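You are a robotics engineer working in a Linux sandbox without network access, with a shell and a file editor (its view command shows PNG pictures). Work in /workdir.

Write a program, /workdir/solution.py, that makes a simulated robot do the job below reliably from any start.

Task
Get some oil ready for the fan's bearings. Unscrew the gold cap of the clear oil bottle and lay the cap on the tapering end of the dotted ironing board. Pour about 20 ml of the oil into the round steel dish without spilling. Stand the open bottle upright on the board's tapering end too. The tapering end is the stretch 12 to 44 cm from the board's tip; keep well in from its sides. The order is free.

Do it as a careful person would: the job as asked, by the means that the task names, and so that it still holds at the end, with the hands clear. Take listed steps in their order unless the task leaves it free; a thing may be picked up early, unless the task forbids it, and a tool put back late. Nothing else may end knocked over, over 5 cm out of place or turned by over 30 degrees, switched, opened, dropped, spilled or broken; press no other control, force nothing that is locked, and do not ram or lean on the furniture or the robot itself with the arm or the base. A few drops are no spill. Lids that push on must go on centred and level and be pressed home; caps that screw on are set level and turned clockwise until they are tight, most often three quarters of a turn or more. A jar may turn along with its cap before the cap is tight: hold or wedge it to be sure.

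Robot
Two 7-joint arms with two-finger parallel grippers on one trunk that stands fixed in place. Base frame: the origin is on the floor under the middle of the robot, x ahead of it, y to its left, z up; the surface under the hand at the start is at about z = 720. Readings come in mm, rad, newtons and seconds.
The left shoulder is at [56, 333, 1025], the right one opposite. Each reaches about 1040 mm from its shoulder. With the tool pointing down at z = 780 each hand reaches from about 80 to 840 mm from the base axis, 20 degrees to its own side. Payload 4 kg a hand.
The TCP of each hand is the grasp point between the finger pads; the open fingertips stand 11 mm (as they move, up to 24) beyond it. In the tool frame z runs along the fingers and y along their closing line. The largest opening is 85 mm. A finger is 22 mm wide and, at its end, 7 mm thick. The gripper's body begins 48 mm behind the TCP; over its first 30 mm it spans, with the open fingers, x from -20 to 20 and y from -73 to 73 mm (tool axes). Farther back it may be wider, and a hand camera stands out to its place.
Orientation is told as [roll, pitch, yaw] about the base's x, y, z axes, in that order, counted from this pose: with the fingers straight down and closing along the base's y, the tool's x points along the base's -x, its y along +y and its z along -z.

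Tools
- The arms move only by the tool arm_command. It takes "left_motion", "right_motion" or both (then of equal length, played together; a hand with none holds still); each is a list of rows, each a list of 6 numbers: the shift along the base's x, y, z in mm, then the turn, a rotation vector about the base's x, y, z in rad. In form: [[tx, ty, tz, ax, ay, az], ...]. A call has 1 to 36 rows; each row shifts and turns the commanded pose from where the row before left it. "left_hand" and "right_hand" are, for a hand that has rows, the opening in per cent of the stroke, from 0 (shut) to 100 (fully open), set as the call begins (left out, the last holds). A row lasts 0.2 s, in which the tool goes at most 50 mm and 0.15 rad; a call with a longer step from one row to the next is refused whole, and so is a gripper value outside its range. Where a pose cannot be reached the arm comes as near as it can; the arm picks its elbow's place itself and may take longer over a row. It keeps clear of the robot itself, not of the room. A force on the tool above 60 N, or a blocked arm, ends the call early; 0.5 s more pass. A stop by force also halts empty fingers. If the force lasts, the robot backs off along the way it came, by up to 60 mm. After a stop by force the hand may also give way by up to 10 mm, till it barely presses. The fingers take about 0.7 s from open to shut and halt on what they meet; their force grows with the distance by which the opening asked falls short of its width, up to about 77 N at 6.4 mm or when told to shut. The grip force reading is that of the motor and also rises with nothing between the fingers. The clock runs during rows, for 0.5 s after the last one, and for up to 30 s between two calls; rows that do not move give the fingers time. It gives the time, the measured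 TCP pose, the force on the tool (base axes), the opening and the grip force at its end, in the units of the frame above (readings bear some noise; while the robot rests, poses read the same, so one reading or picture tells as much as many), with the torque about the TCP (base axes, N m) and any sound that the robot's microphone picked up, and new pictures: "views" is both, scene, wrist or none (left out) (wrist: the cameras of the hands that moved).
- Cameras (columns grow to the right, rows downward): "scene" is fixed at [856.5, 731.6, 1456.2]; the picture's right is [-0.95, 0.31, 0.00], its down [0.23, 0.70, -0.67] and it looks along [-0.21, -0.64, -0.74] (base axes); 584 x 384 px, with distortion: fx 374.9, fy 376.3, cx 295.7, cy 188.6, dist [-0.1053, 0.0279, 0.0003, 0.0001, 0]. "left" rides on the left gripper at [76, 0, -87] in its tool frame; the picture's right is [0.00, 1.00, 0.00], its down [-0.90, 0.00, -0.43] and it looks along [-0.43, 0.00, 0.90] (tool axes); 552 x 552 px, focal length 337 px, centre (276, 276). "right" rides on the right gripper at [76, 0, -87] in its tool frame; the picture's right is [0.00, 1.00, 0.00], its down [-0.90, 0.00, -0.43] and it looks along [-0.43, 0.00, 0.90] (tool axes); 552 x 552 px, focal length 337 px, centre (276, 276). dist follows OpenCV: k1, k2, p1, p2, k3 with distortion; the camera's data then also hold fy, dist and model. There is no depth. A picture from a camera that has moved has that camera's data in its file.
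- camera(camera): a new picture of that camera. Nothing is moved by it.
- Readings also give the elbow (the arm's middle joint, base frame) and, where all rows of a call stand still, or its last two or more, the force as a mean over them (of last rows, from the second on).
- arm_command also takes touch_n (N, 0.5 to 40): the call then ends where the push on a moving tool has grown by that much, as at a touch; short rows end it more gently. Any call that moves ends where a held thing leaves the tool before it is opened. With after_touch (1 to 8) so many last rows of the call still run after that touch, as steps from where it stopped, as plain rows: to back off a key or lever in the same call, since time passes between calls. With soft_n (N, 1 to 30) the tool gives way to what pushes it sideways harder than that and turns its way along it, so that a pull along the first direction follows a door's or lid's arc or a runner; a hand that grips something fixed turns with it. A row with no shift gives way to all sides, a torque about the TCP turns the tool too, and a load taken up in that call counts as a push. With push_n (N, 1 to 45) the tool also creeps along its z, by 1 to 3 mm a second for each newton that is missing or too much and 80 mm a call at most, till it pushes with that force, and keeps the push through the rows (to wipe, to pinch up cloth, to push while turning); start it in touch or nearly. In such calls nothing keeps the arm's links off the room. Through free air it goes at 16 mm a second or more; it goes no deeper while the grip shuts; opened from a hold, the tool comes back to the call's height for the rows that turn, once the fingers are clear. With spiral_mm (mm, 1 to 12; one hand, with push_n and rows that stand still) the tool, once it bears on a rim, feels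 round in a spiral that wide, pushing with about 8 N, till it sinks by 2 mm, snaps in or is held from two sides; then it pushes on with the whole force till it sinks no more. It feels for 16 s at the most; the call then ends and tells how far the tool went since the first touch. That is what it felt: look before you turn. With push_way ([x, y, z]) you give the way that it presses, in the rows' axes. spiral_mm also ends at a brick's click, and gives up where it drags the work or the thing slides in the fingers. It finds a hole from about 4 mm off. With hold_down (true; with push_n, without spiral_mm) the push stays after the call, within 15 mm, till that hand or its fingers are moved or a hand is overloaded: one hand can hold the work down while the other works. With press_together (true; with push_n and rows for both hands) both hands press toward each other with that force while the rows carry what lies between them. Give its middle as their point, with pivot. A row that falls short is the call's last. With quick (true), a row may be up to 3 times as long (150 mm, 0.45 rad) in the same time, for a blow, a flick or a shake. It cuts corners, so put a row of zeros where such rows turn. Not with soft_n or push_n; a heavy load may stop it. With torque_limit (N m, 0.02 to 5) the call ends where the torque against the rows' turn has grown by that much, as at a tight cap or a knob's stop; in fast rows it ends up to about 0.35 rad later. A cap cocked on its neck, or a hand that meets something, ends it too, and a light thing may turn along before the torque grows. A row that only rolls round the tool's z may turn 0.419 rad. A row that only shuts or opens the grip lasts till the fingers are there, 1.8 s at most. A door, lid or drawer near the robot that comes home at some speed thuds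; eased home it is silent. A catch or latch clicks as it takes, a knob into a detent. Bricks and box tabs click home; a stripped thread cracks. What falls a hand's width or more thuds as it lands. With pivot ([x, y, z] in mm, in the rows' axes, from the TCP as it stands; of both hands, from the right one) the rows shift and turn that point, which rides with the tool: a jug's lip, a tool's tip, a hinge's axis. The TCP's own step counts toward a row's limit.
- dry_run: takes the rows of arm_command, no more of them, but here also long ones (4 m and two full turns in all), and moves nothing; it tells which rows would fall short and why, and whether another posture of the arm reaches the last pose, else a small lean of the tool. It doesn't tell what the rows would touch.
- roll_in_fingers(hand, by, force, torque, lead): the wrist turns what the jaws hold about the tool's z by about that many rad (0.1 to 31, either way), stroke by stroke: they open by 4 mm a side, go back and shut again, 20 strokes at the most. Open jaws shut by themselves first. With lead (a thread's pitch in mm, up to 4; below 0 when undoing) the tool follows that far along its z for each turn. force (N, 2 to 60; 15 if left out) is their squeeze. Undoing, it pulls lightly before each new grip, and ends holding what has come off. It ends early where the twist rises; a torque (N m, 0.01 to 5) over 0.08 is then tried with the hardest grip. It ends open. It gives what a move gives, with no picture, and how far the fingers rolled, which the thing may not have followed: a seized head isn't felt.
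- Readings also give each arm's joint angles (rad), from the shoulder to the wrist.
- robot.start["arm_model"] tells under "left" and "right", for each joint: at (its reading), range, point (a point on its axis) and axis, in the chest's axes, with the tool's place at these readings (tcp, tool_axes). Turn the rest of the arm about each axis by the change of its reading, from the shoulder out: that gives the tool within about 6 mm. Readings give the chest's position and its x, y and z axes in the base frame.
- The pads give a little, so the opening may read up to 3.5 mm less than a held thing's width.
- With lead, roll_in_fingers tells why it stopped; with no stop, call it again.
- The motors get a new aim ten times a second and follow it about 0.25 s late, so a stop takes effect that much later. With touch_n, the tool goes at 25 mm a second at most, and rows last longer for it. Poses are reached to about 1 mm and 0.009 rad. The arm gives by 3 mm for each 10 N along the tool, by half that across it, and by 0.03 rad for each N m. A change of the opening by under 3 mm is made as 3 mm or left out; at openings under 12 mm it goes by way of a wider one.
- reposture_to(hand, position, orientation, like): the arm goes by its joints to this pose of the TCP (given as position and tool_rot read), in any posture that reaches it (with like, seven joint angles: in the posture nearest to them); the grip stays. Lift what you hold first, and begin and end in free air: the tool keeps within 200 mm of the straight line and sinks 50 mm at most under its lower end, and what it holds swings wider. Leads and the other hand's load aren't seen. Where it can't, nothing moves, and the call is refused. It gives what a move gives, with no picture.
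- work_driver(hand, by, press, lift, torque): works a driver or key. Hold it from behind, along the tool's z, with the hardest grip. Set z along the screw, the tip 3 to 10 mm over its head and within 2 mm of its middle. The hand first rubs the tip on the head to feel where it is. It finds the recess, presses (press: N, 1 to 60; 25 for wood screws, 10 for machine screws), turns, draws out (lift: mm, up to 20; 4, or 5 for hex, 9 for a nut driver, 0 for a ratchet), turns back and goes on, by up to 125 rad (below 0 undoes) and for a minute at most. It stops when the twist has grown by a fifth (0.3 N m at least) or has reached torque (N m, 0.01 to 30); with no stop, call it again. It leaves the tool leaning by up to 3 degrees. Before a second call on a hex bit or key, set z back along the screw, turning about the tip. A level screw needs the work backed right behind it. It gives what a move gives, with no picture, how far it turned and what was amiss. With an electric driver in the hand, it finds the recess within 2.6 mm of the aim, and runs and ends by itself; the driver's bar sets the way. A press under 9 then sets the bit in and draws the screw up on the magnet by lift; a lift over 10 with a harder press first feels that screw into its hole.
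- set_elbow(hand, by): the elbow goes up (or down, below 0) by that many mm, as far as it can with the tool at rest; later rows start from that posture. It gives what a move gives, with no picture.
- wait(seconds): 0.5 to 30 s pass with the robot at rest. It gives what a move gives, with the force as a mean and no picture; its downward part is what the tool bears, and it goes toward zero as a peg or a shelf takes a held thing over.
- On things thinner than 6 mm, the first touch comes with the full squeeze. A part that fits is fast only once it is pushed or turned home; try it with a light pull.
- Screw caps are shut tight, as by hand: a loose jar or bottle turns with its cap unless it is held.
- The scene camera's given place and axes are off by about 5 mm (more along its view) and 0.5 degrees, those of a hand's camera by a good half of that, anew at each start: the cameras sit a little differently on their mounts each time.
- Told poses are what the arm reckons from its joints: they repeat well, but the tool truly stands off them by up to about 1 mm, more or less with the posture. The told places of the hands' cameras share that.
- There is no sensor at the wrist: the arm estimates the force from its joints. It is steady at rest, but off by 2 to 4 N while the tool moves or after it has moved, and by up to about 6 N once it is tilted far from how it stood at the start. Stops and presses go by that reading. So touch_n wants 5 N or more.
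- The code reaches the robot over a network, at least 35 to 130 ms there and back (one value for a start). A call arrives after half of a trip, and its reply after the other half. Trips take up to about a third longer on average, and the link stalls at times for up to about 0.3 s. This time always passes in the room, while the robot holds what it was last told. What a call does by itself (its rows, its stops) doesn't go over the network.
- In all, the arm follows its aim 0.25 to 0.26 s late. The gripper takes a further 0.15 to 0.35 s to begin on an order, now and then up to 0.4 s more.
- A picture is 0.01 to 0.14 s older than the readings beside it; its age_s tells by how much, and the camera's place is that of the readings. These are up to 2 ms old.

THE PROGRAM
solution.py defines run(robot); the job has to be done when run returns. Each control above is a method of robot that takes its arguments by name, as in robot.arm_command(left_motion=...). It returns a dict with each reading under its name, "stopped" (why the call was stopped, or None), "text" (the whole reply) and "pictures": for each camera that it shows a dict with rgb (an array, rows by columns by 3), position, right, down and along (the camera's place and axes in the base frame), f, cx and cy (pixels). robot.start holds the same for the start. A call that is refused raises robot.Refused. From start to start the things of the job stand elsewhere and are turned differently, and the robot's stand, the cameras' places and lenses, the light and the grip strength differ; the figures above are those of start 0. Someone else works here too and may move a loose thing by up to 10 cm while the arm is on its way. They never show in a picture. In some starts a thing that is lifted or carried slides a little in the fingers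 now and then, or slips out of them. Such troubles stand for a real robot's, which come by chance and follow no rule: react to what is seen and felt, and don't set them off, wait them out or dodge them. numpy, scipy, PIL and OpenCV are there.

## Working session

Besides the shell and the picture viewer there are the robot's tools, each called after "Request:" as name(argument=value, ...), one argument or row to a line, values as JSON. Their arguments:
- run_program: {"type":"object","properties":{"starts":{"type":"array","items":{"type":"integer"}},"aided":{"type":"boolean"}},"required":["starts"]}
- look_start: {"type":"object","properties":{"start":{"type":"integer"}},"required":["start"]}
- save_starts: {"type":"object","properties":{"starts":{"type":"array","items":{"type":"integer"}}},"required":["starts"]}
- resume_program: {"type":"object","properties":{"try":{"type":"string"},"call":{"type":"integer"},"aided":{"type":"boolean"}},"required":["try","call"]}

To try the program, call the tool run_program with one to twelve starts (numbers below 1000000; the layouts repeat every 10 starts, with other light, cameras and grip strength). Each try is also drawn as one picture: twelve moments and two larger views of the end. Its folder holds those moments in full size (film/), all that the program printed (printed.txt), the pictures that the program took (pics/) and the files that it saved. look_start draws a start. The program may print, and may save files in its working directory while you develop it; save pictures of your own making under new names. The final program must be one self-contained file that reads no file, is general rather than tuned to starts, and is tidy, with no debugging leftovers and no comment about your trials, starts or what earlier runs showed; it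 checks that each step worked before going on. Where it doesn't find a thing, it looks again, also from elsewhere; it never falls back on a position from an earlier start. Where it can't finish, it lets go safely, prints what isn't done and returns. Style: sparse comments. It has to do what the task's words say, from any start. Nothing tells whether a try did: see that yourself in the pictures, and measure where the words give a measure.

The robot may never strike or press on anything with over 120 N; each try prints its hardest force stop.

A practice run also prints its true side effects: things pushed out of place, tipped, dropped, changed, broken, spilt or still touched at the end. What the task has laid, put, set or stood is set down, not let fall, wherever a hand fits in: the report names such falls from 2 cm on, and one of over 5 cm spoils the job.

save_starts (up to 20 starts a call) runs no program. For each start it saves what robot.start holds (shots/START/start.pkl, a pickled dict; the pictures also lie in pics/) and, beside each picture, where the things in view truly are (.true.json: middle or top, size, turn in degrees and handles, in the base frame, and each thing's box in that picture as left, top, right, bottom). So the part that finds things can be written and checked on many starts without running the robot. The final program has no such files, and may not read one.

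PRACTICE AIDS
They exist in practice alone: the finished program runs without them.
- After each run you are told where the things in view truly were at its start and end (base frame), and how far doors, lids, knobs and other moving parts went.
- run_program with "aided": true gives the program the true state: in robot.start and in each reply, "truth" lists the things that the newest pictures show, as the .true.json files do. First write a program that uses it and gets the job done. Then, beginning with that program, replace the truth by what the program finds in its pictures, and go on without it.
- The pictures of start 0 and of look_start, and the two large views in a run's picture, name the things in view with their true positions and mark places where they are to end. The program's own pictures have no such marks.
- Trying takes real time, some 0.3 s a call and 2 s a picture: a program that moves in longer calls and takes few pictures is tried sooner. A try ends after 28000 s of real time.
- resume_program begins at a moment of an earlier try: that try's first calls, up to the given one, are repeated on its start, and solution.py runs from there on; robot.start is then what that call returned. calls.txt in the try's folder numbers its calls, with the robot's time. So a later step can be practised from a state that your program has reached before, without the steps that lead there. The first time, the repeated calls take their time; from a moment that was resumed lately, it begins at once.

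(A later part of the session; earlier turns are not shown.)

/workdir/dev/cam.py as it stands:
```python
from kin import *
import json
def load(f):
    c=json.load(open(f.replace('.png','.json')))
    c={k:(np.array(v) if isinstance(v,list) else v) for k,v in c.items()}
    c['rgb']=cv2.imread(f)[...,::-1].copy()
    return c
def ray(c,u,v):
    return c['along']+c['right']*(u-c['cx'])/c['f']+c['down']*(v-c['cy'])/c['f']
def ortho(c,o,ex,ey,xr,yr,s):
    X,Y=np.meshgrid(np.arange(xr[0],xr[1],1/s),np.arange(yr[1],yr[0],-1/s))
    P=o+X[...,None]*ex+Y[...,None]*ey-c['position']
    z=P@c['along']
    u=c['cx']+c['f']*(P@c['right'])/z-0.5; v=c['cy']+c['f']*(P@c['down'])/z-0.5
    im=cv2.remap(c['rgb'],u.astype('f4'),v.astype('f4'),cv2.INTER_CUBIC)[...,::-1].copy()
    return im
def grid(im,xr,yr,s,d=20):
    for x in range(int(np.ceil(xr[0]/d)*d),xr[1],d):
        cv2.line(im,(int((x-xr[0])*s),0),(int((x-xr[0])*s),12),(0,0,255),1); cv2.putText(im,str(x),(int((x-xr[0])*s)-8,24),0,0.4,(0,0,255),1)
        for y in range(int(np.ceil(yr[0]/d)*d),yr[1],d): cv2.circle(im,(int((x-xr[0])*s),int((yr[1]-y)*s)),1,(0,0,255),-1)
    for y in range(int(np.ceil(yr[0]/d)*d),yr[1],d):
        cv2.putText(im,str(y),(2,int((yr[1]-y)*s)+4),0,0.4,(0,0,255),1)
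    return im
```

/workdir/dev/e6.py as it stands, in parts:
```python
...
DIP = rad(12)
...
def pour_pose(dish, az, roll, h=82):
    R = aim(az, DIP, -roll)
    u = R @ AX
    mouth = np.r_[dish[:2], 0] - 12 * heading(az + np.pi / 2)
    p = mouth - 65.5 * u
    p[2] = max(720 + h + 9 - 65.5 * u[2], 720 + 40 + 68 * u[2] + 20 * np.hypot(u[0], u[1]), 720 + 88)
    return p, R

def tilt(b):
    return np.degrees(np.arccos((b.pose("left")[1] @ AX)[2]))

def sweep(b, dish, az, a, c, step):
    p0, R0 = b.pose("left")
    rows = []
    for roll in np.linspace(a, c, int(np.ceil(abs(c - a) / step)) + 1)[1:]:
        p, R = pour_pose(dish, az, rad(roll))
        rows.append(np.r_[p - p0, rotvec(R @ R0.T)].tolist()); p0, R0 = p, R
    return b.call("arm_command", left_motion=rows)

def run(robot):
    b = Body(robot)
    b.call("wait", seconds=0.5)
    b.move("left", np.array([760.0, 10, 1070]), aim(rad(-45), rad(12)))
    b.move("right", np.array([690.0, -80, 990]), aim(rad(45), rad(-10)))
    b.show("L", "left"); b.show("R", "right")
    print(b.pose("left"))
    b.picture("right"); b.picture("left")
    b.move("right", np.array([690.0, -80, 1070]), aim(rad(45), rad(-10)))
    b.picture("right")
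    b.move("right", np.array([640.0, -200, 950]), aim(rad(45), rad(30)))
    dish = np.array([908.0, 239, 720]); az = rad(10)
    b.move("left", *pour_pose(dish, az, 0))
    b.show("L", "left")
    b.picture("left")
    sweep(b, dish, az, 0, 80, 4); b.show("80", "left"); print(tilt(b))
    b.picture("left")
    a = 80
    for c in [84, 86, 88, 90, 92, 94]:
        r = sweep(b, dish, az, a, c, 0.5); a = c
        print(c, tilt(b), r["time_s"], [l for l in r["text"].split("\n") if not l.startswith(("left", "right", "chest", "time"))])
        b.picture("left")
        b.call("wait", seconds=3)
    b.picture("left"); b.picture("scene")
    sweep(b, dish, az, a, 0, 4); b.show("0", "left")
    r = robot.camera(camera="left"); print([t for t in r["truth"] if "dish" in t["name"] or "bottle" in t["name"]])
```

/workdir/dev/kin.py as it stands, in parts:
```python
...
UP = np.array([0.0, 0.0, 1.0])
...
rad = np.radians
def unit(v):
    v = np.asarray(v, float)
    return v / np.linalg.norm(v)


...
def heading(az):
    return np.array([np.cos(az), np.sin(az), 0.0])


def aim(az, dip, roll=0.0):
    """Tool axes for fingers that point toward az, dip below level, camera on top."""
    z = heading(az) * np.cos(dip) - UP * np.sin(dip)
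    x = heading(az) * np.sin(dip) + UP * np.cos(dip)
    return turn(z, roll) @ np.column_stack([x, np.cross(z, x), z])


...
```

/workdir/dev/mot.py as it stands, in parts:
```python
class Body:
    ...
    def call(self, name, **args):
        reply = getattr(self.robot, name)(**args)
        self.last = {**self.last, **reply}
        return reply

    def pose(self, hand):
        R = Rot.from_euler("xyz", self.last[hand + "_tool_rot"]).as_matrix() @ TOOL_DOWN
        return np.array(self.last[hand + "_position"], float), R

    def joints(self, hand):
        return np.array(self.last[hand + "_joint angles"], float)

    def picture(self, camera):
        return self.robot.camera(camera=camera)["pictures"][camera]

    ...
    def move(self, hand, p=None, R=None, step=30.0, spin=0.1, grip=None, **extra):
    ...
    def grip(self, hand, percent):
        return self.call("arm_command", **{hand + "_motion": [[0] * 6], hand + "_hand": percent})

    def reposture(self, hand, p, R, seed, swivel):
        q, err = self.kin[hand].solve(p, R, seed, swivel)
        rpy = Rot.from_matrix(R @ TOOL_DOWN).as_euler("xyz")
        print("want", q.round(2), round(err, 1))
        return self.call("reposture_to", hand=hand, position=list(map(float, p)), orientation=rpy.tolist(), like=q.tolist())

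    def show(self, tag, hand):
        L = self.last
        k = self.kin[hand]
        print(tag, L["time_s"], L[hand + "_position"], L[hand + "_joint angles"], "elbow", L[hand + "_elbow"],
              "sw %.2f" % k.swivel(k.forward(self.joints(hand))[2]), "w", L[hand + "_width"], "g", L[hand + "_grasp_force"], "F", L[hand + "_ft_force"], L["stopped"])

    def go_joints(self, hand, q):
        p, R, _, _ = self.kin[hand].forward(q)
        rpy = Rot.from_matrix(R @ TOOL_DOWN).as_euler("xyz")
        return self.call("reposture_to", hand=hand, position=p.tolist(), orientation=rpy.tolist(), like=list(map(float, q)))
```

View /workdir/dev/m.png

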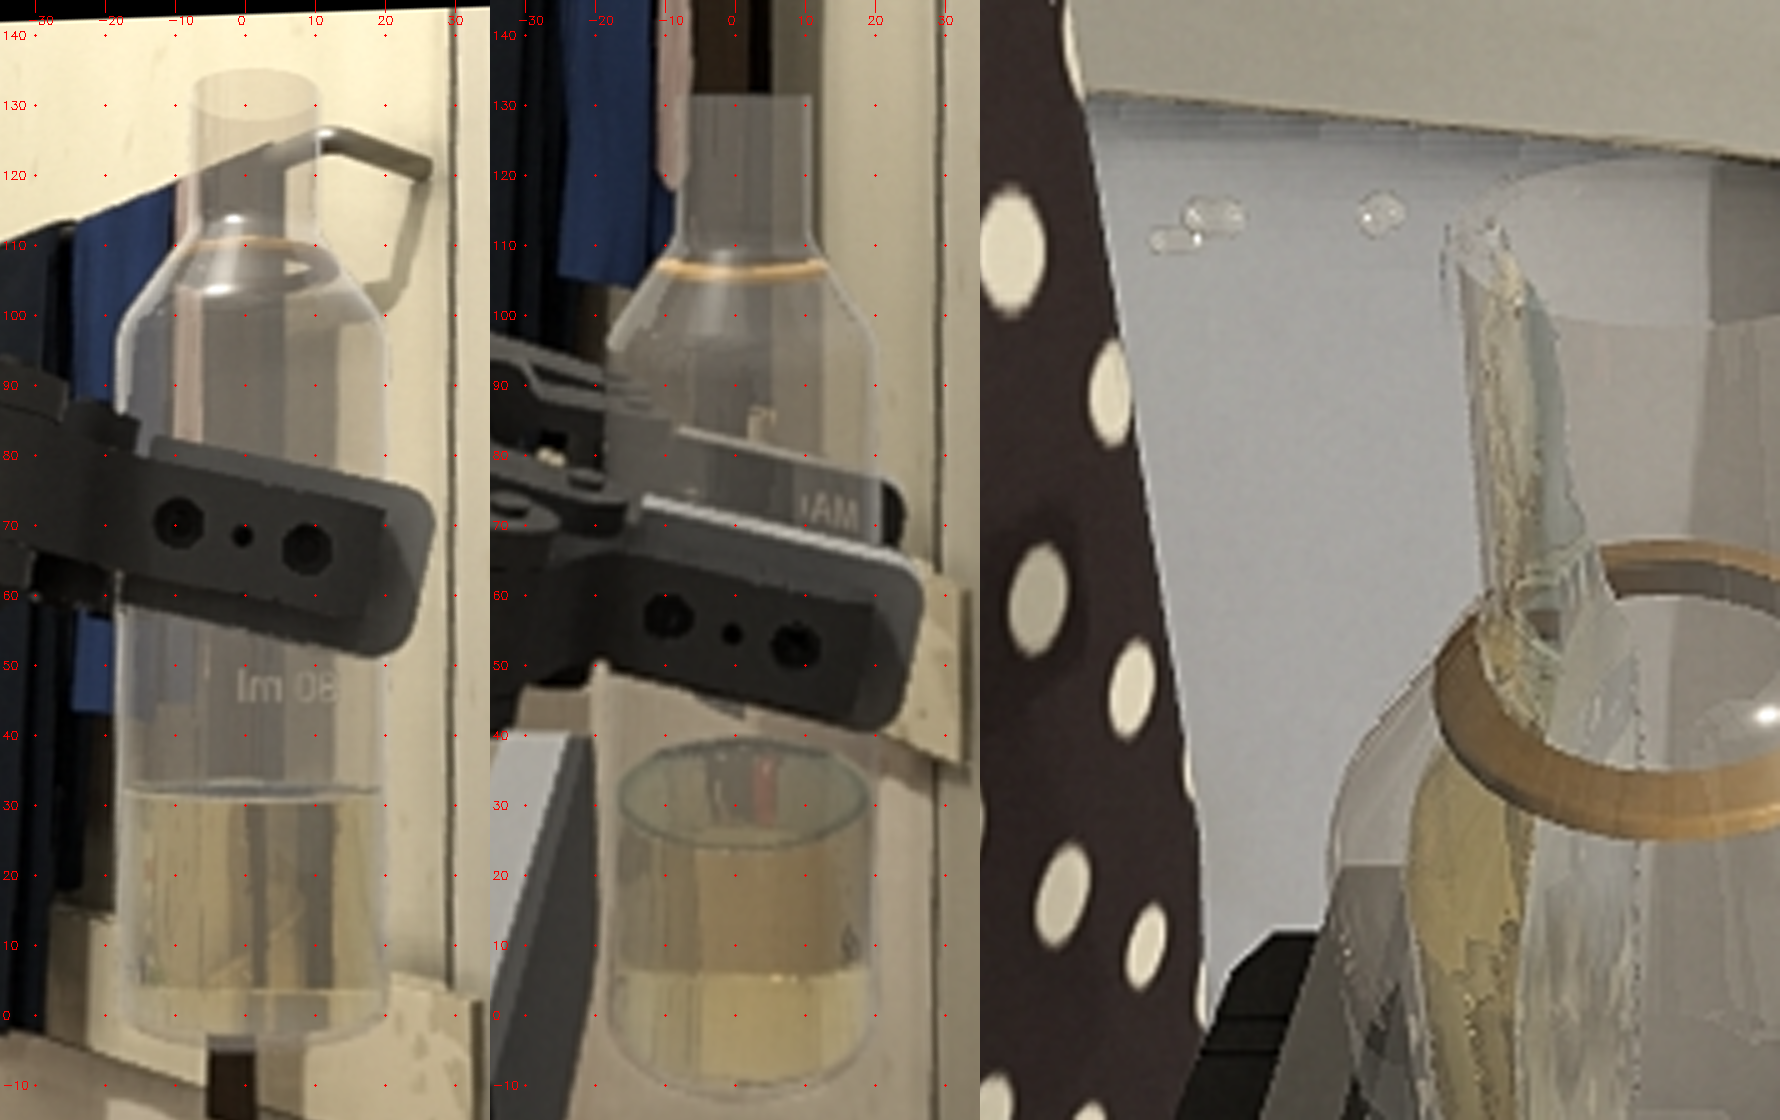

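```bash
cd /workdir/dev; python3 - <<'EOF'
s=open('e6.py').read()
s=s[:s.index('def run')]+'''
def run(robot):
    b = Body(robot)
    b.call("wait", seconds=0.5)
    dish = np.array([908.0, 239, 720]); az = rad(10)
    M = np.array([850.0, 60, 900]); RM = aim(rad(-10), DIP)
    b.move("left", M, RM)
    b.move("right", np.array([800.0, -20, 790+25]) + UP * 20, aim(rad(55), rad(10)))
    b.show("R", "right")
    for c, hold in [(None, 0), (94, 20), (95, 3), (95, 3), (95, 10), (96, 10), (97, 10), (98, 10), (99, 10), (100, 10), (102, 10)]:
        if c:
            b.move("left", *pour_pose(dish, az, 0))
            sweep(b, dish, az, 0, 84, 4)
            sweep(b, dish, az, 84, c, 1)
            t = tilt(b)
            b.picture("left")
            b.call("wait", seconds=hold)
            print("pour", c, hold, round(t, 2), round(tilt(b), 2))
            b.picture("left")
            sweep(b, dish, az, c, 0, 4)
            b.picture("left")
            b.move("left", M, RM)
        b.call("wait", seconds=1)
        b.picture("left"); b.picture("right")
        print("M", b.pose("left")[0].tolist(), b.last["left_tool_rot"])
'''
open('e7.py','w').write(s)
EOF
cat kin.py model.py mot.py e7.py > ../solution.py
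python3 - <<'EOF'
import numpy as np
z=np.arange(2,133,0.25)+.125
r=np.interp(z,[0,96,99,108,111,133],[18.2,18.2,17,10,8.3,8.3])
def V(th,head):
    th=np.radians(th)
    H=133*np.cos(th)-8.3*np.sin(th)+head
    if th>np.pi/2: H=111*np.cos(th)-8.3*np.sin(th)+head
    d=np.clip((H-z*np.cos(th))/np.sin(th)/r,-1,1)
    return (r*r*(np.pi-np.arccos(d)+d*np.sqrt(1-d*d))).sum()*.25/1000
for th in [80,85,88,90,91,92,93,94,95,96,97,98,100,102]: print(th,[round(V(th,h),1) for h in (0,1,2,3,4)])
EOF
```

```text
80 [np.float64(73.5), np.float64(77.2), np.float64(80.8), np.float64(84.4), np.float64(87.7)]
85 [np.float64(48.1), np.float64(52.1), np.float64(56.1), np.float64(60.2), np.float64(64.3)]
88 [np.float64(32.6), np.float64(36.4), np.float64(40.3), np.float64(44.4), np.float64(48.5)]
90 [np.float64(22.9), np.float64(26.4), np.float64(30.2), np.float64(34.0), np.float64(38.0)]
91 [np.float64(19.7), np.float64(23.1), np.float64(26.7), np.float64(30.5), np.float64(34.4)]
92 [np.float64(16.6), np.float64(19.9), np.float64(23.4), np.float64(27.1), np.float64(31.0)]
93 [np.float64(13.7), np.float64(16.9), np.float64(20.3), np.float64(23.9), np.float64(27.6)]
94 [np.float64(11.1), np.float64(14.1), np.float64(17.3), np.float64(20.8), np.float64(24.4)]
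95 [np.float64(8.8), np.float64(11.6), np.float64(14.6), np.float64(17.9), np.float64(21.4)]
96 [np.float64(7.1), np.float64(9.5), np.float64(12.2), np.float64(15.3), np.float64(18.6)]
97 [np.float64(5.9), np.float64(7.9), np.float64(10.3), np.float64(13.0), np.float64(16.1)]
98 [np.float64(5.0), np.float64(6.8), np.float64(8.9), np.float64(11.3), np.float64(14.0)]
100 [np.float64(3.7), np.float64(5.2), np.float64(6.9), np.float64(8.9), np.float64(11.1)]
102 [np.float64(3.0), np.float64(4.2), np.float64(5.7), np.float64(7.4), np.float64(9.3)]
```

Request:
resume_program(
  try="008_start0",
  call=92,
  aided=true,
)

```text
start 0: the program ran to its end; ended at 506 s after 126 calls; force stops 0; side effects: oil bottle is still touched; picture: runs/009_start0/film.png
truly, at the start (base frame, mm): oil bottle middle [932.0, 9.0, 786.0], turned 148.0 degrees; ironing board nose top [845.0, 290.0, 720.0], turned -90.0 degrees; steel parts dish middle [908.0, 239.0, 733.0], turned -128.0 degrees; fan motor middle [303.0, 541.0, 1073.0], turned to -0.0 degrees (shut -42.0, open 42.0); tilt neck middle [271.0, 517.0, 996.0], turned to 25.0 degrees (shut 0.0, open 25.0); motor cover middle [247.0, 499.0, 1106.0], turned -53.0 degrees; speed dial middle [313.0, 486.0, 861.0], turned to 0.0 degrees (shut 0.0, open 135.0); fan column middle [284.0, 525.0, 772.0], slid to -0.0 (shut -100.0, open 150.0); fan cord middle [357.0, 542.0, 749.0]; pink rag middle [769.0, 26.0, 722.0], its own corners [[694.0, 15.0, 720.0], [745.0, -42.0, 721.0], [835.0, 40.0, 720.0], [801.0, 91.0, 720.0]], 100% lying open; rim ring clip middle [644.0, -416.0, 727.0], turned to 80.0 degrees (shut 0.0, open 80.0); grease tin lid middle [790.0, 95.0, 737.0], turned -90.0 degrees; small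 oil cup middle [520.0, -450.0, 734.0], turned -90.0 degrees; grease tin middle [790.0, 95.0, 730.0], turned -90.0 degrees; fan plug middle [308.0, 613.0, 761.0], turned -160.0 degrees; oil bottle cap middle [932.0, 9.0, 844.0], turned 148.0 degrees
truly, at the end (base frame, mm): oil bottle middle [850.0, 60.0, 900.0], turned 156.0 degrees; ironing board nose top [845.0, 290.0, 720.0], turned -90.0 degrees; steel parts dish middle [908.0, 239.0, 733.0], turned -128.0 degrees; pink rag middle [769.0, 26.0, 722.0], its own corners [[694.0, 15.0, 720.0], [745.0, -42.0, 721.0], [835.0, 40.0, 720.0], [801.0, 91.0, 720.0]], 100% lying open; grease tin lid middle [790.0, 95.0, 737.0], turned -90.0 degrees; grease tin middle [790.0, 95.0, 730.0], turned -90.0 degrees; cover screw middle [856.0, 111.0, 723.0], turned -65.0 degrees; cover screw middle [853.0, 122.0, 723.0], turned -73.0 degrees; cover screw middle [847.0, 133.0, 723.0], turned -80.0 degrees; oil bottle cap middle [816.0, 170.0, 732.0], turned 38.0 degrees; cross-head screwdriver middle [782.0, 321.0, 733.0], turned 76.0 degrees; fan propeller middle [889.0, -311.0, 756.0], turned -40.0 degrees; rim ring middle [885.0, -290.0, 727.0], turned -90.0 degrees; front guard middle [888.0, -295.0, 756.0], turned -90.0 degrees; toy truck middle [1235.0, 134.0, 905.0], turned -86.0 degrees; spiral notebook middle [1246.0, -10.0, 894.0], turned -90.0 degrees
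truly, parts that move: fan motor turns from -42 (shut) to 42 (open) degrees: -0 at the start, -0 to -0 on the way, -0 at the end; tilt neck turns from 0 (shut) to 25 (open) degrees: 25 at the start, 25 to 25 on the way, 25 at the end; speed dial turns from 0 (shut) to 135 (open) degrees: 0 at the start, 0 to 0 on the way, 0 at the end; fan column slides from -100 (shut) to 150 (open) mm: -0 at the start, -0 to -0 on the way, -0 at the end; rim ring clip turns from 0 (shut) to 80 (open) degrees: 80 at the start, 80 to 80 on the way, 80 at the end; door bolt slides from 0 (shut) to 34 (open) mm: 0 at the start, 0 to 0 on the way, 0 at the end
R 198.7 [800.3, -19.5, 834.5] [-0.429, 1.861, -1.559, 1.292, 1.094, 0.119, 0.757] elbow [423.0, -509.0, 911.0] sw -1.72 w 41.1 g 0.1 F [2.3, -1.4, -1.3] None
M [850.8, 60.0, 899.9] [-0.019, 1.361, 2.948]
pour 94 20 91.31 91.31
M [849.9, 60.8, 899.6] [-0.014, 1.361, 2.957]
pour 95 3 92.12 92.1
M [850.4, 60.9, 898.8] [-0.005, 1.361, 2.96]
pour 95 3 92.23 92.23
M [850.5, 60.1, 899.6] [-0.023, 1.363, 2.943]
pour 95 10 92.51 92.51
M [849.6, 60.3, 900.3] [0.003, 1.365, 2.974]
pour 96 10 93.15 93.15
M [850.0, 59.7, 899.9] [-0.019, 1.36, 2.946]
pour 97 10 94.05 94.05
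M [850.2, 59.7, 900.3] [0.0, 1.361, 2.967]
pour 98 10 95.06 95.06
M [849.8, 60.7, 899.8] [0.014, 1.36, 2.981]
pour 99 10 96.18 96.18
M [850.1, 60.5, 900.1] [0.0, 1.365, 2.967]
pour 100 10 97.06 97.06
M [850.4, 60.3, 899.7] [-0.017, 1.356, 2.95]
pour 102 10 99.04 99.04
M [850.3, 60.0, 900.2] [-0.021, 1.361, 2.95]
```

```bash
cd /workdir/dev; python3 - <<'EOF'
from cam import *
import glob
fs=sorted(glob.glob('../runs/009_start0/pics/*_right.png'))[-11:]
o=np.array([850.3,60.2,900.-67.5])
ims=[];L=[];P=[]
for f in fs:
    c=load(f)
    d=unit((o-c['position'])*[1,1,0]); ex=np.cross(d,UP)
    xr,yr=(-22,22),(-25,45)
    ims.append(grid(ortho(c,o,ex,UP,xr,yr,3.8),xr,yr,3.8,10))
    l=[g for g in sorted(glob.glob('../runs/009_start0/pics/*_left.png')) if g<f]
    L.append(cv2.resize(cv2.imread(l[-1])[360:520,220:335],(ims[-1].shape[1],233),interpolation=cv2.INTER_CUBIC))
    P.append(np.vstack([cv2.resize(cv2.imread(l[k])[120:320,40:290],(ims[-1].shape[1],134),interpolation=cv2.INTER_AREA) for k in (-4,-3)]+[cv2.resize(cv2.imread(l[-2])[360:520,220:335],(ims[-1].shape[1],233),interpolation=cv2.INTER_CUBIC)]))
print(c['position'],l[-4:])
cv2.imwrite('m.png',np.vstack([np.hstack(ims),np.hstack(L),np.hstack(P)]))
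EOF
```

```text
Traceback (most recent call last):
  File "<stdin>", line 13, in <module>
IndexError: list index out of range
```

View /workdir/dev/m.png

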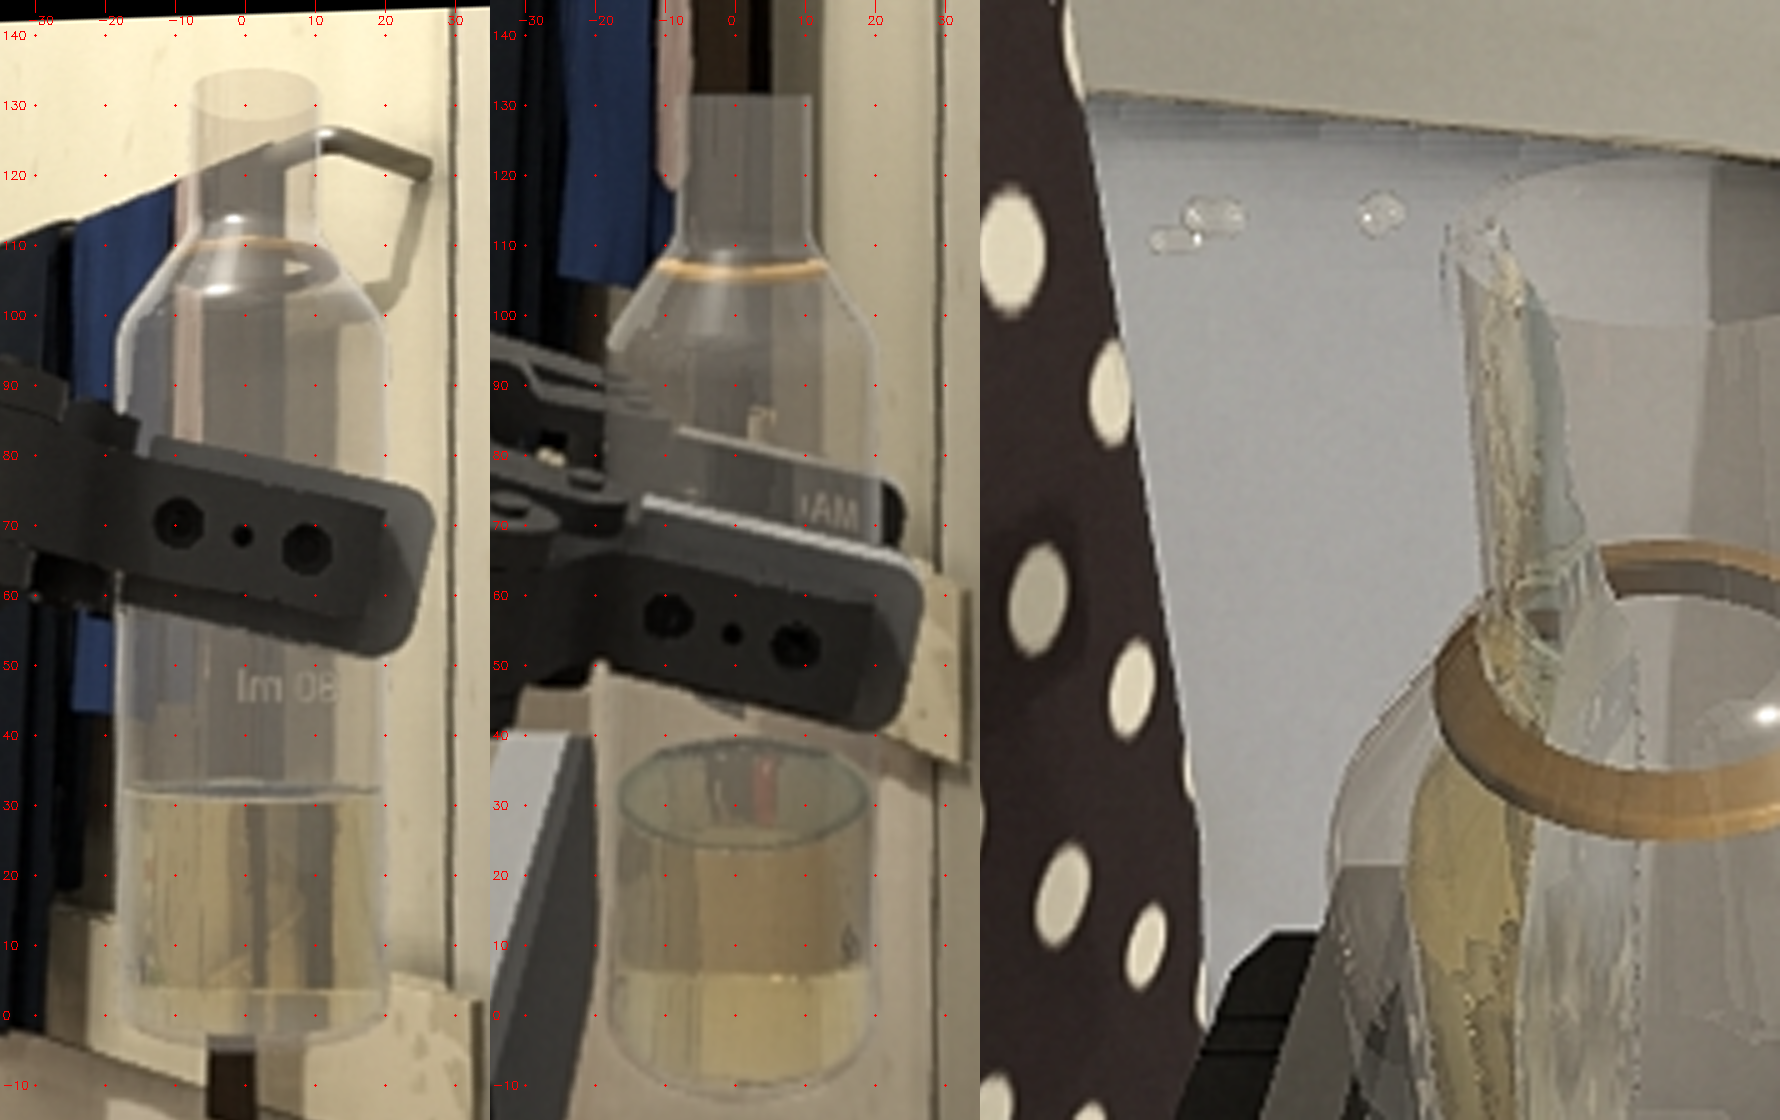

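```bash
cd /workdir/dev; python3 - <<'EOF'
from cam import *
import glob
fs=sorted(glob.glob('../runs/009_start0/pics/*_right.png'))[-11:]
o=np.array([850.3,60.2,900.-67.5])
ims=[];L=[];P=[]
for f in fs:
    c=load(f)
    d=unit((o-c['position'])*[1,1,0]); ex=np.cross(d,UP)
    xr,yr=(-22,22),(-25,45)
    ims.append(grid(ortho(c,o,ex,UP,xr,yr,3.8),xr,yr,3.8,10))
    l=[g for g in sorted(glob.glob('../runs/009_start0/pics/*_left.png')) if g<f]
    l=l[:1]*3+l
    L.append(cv2.resize(cv2.imread(l[-1])[360:520,220:335],(ims[-1].shape[1],233),interpolation=cv2.INTER_CUBIC))
    P.append(np.vstack([cv2.resize(cv2.imread(l[k])[120:320,40:290],(ims[-1].shape[1],134),interpolation=cv2.INTER_AREA) for k in (-4,-3)]+[cv2.resize(cv2.imread(l[-2])[360:520,220:335],(ims[-1].shape[1],233),interpolation=cv2.INTER_CUBIC)]))
print(c['position'],l[-4:])
cv2.imwrite('m.png',np.vstack([np.hstack(ims),np.hstack(L),np.hstack(P)]))
EOF
```

```text
[758.6 -79.  926.3] ['../runs/009_start0/pics/248_left.png', '../runs/009_start0/pics/251_left.png', '../runs/009_start0/pics/253_left.png', '../runs/009_start0/pics/256_left.png']
```

View /workdir/dev/m.png

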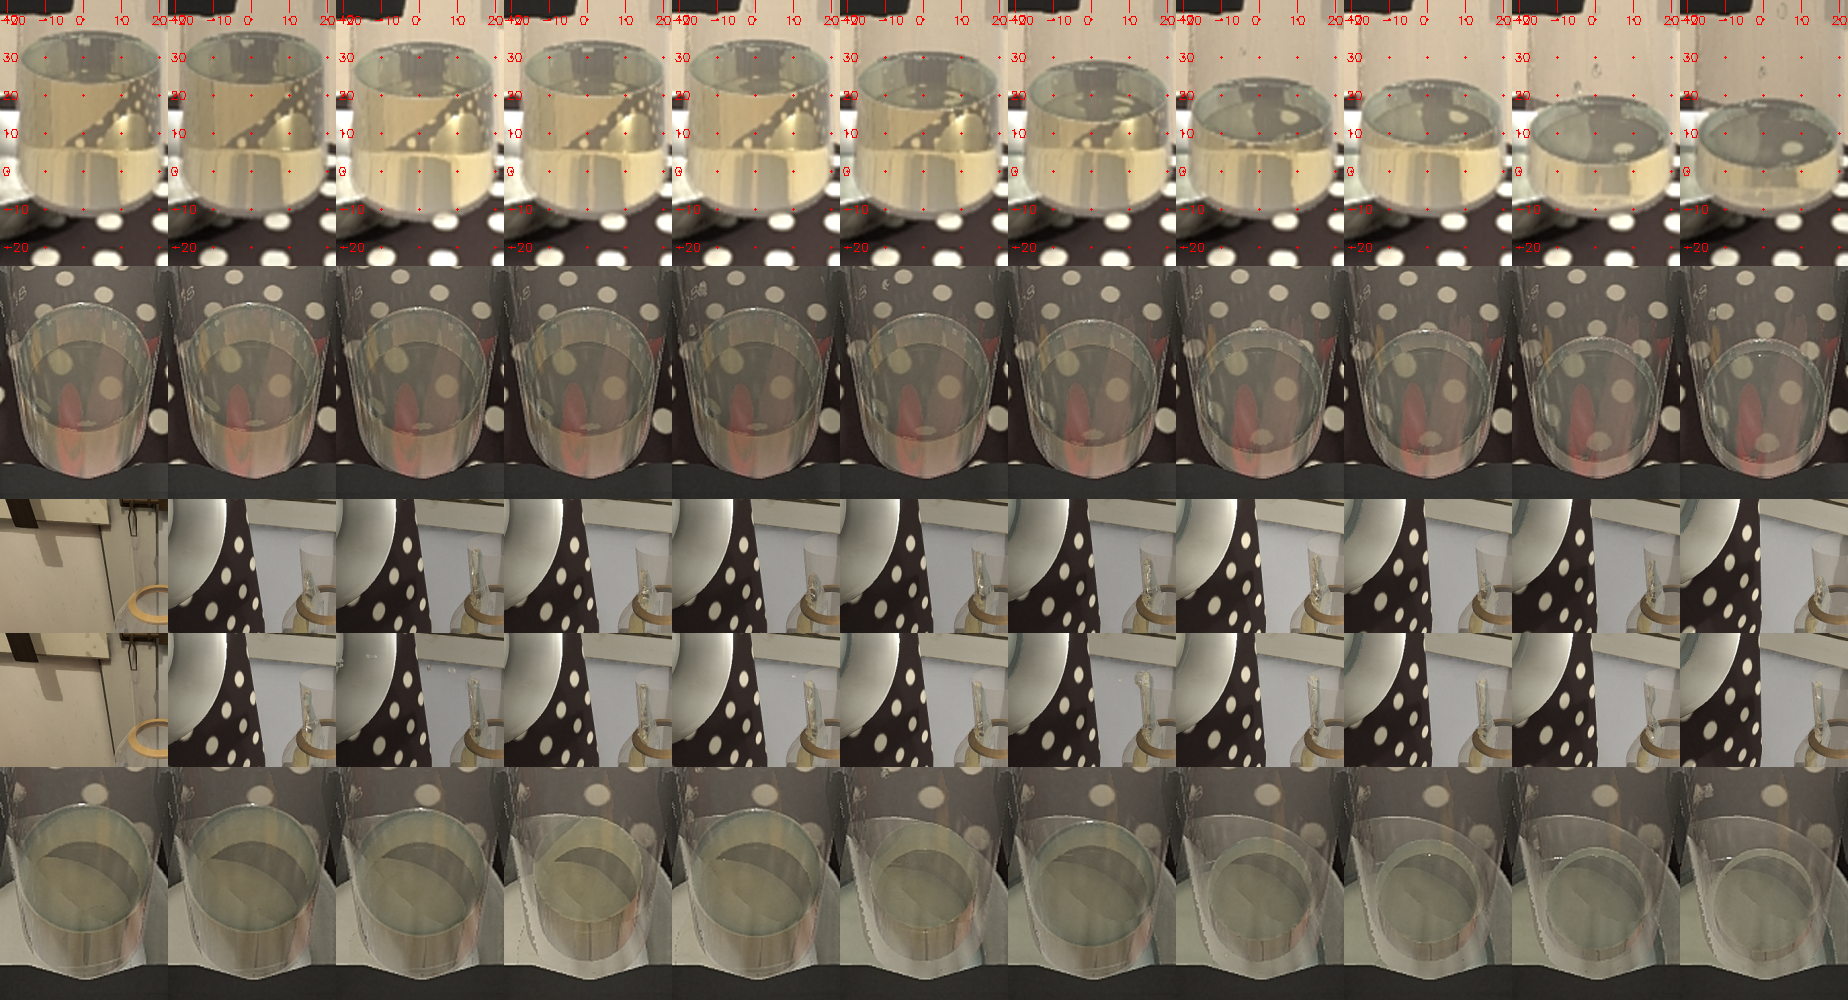

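```bash
cd /workdir/dev; cat > e8.py <<'EOF'


def run(robot):
    b = Body(robot)
    state = {}
    def see(tag, r=None):
        r = r or robot.camera(camera="left")
        T = {t["name"]: t for t in r["truth"]}
        state.update(T)
        t = T.get("oil bottle")
        p, R = b.pose("left")
        print(tag, r.get("time_s"), t and (t["centre"], t["tilt"], ((np.array(t["centre"]) - p) @ R).round().tolist()), T.get("steel parts dish", {}).get("centre"), b.last["left_width"], b.last["stopped"], "q", b.joints("left")[[0, 1, 5]].round(2).tolist())
    see("start", robot.start)
    b.move("right", np.array([540.0, -380, 1060]))
    q = b.joints("left"); q[1] = 0.15
    b.go_joints("left", q)
    b.go_joints("left", [0.9, 0.15, 0.8, 1.4, -0.3, 0.9, 0.3])
    b.reposture("left", np.array([664.0, 270, 1087]), aim(0, rad(62), rad(0)), b.joints("left"), -0.9)
    see("s1")
    b.move("left", np.array([664.0, 80, 1087]))
    see("s2")
    def goal():
        c = np.array(state["oil bottle"]["centre"]); c[2] = 720 + 68
        az = np.arctan2(c[1] - 333, c[0] - 56)
        R = aim(az, rad(12))
        return c - 5 * heading(az), R
    g, R = goal()
    b.reposture("left", g - 120 * R[:, 2] + UP * 70, R, [0.5, 1.2, 0.6, 1.2, 0, -0.6, -0.6], -0.9)
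    see("pre")
    for back in [90, 55, 25, 0]:
        g, R = goal()
        b.move("left", g - back * R[:, 2], R, step=20)
        see("back%d" % back)
    b.grip("left", 36)
    see("grip")
    b.move("left", g + UP * 25, step=8); see("lift")
    b.move("left", g + UP * 60, step=15); see("lift")
    b.move("left", np.array([670.0, -80, 868]), aim(rad(-30), rad(12))); see("hold")
    b.move("left", np.array([850.0, 100, 868]), aim(rad(0), rad(12))); see("back")
    b.call("wait", seconds=10); see("waited")
EOF
cat kin.py model.py mot.py e8.py > ../solution.py
```

```text
(no output)
```

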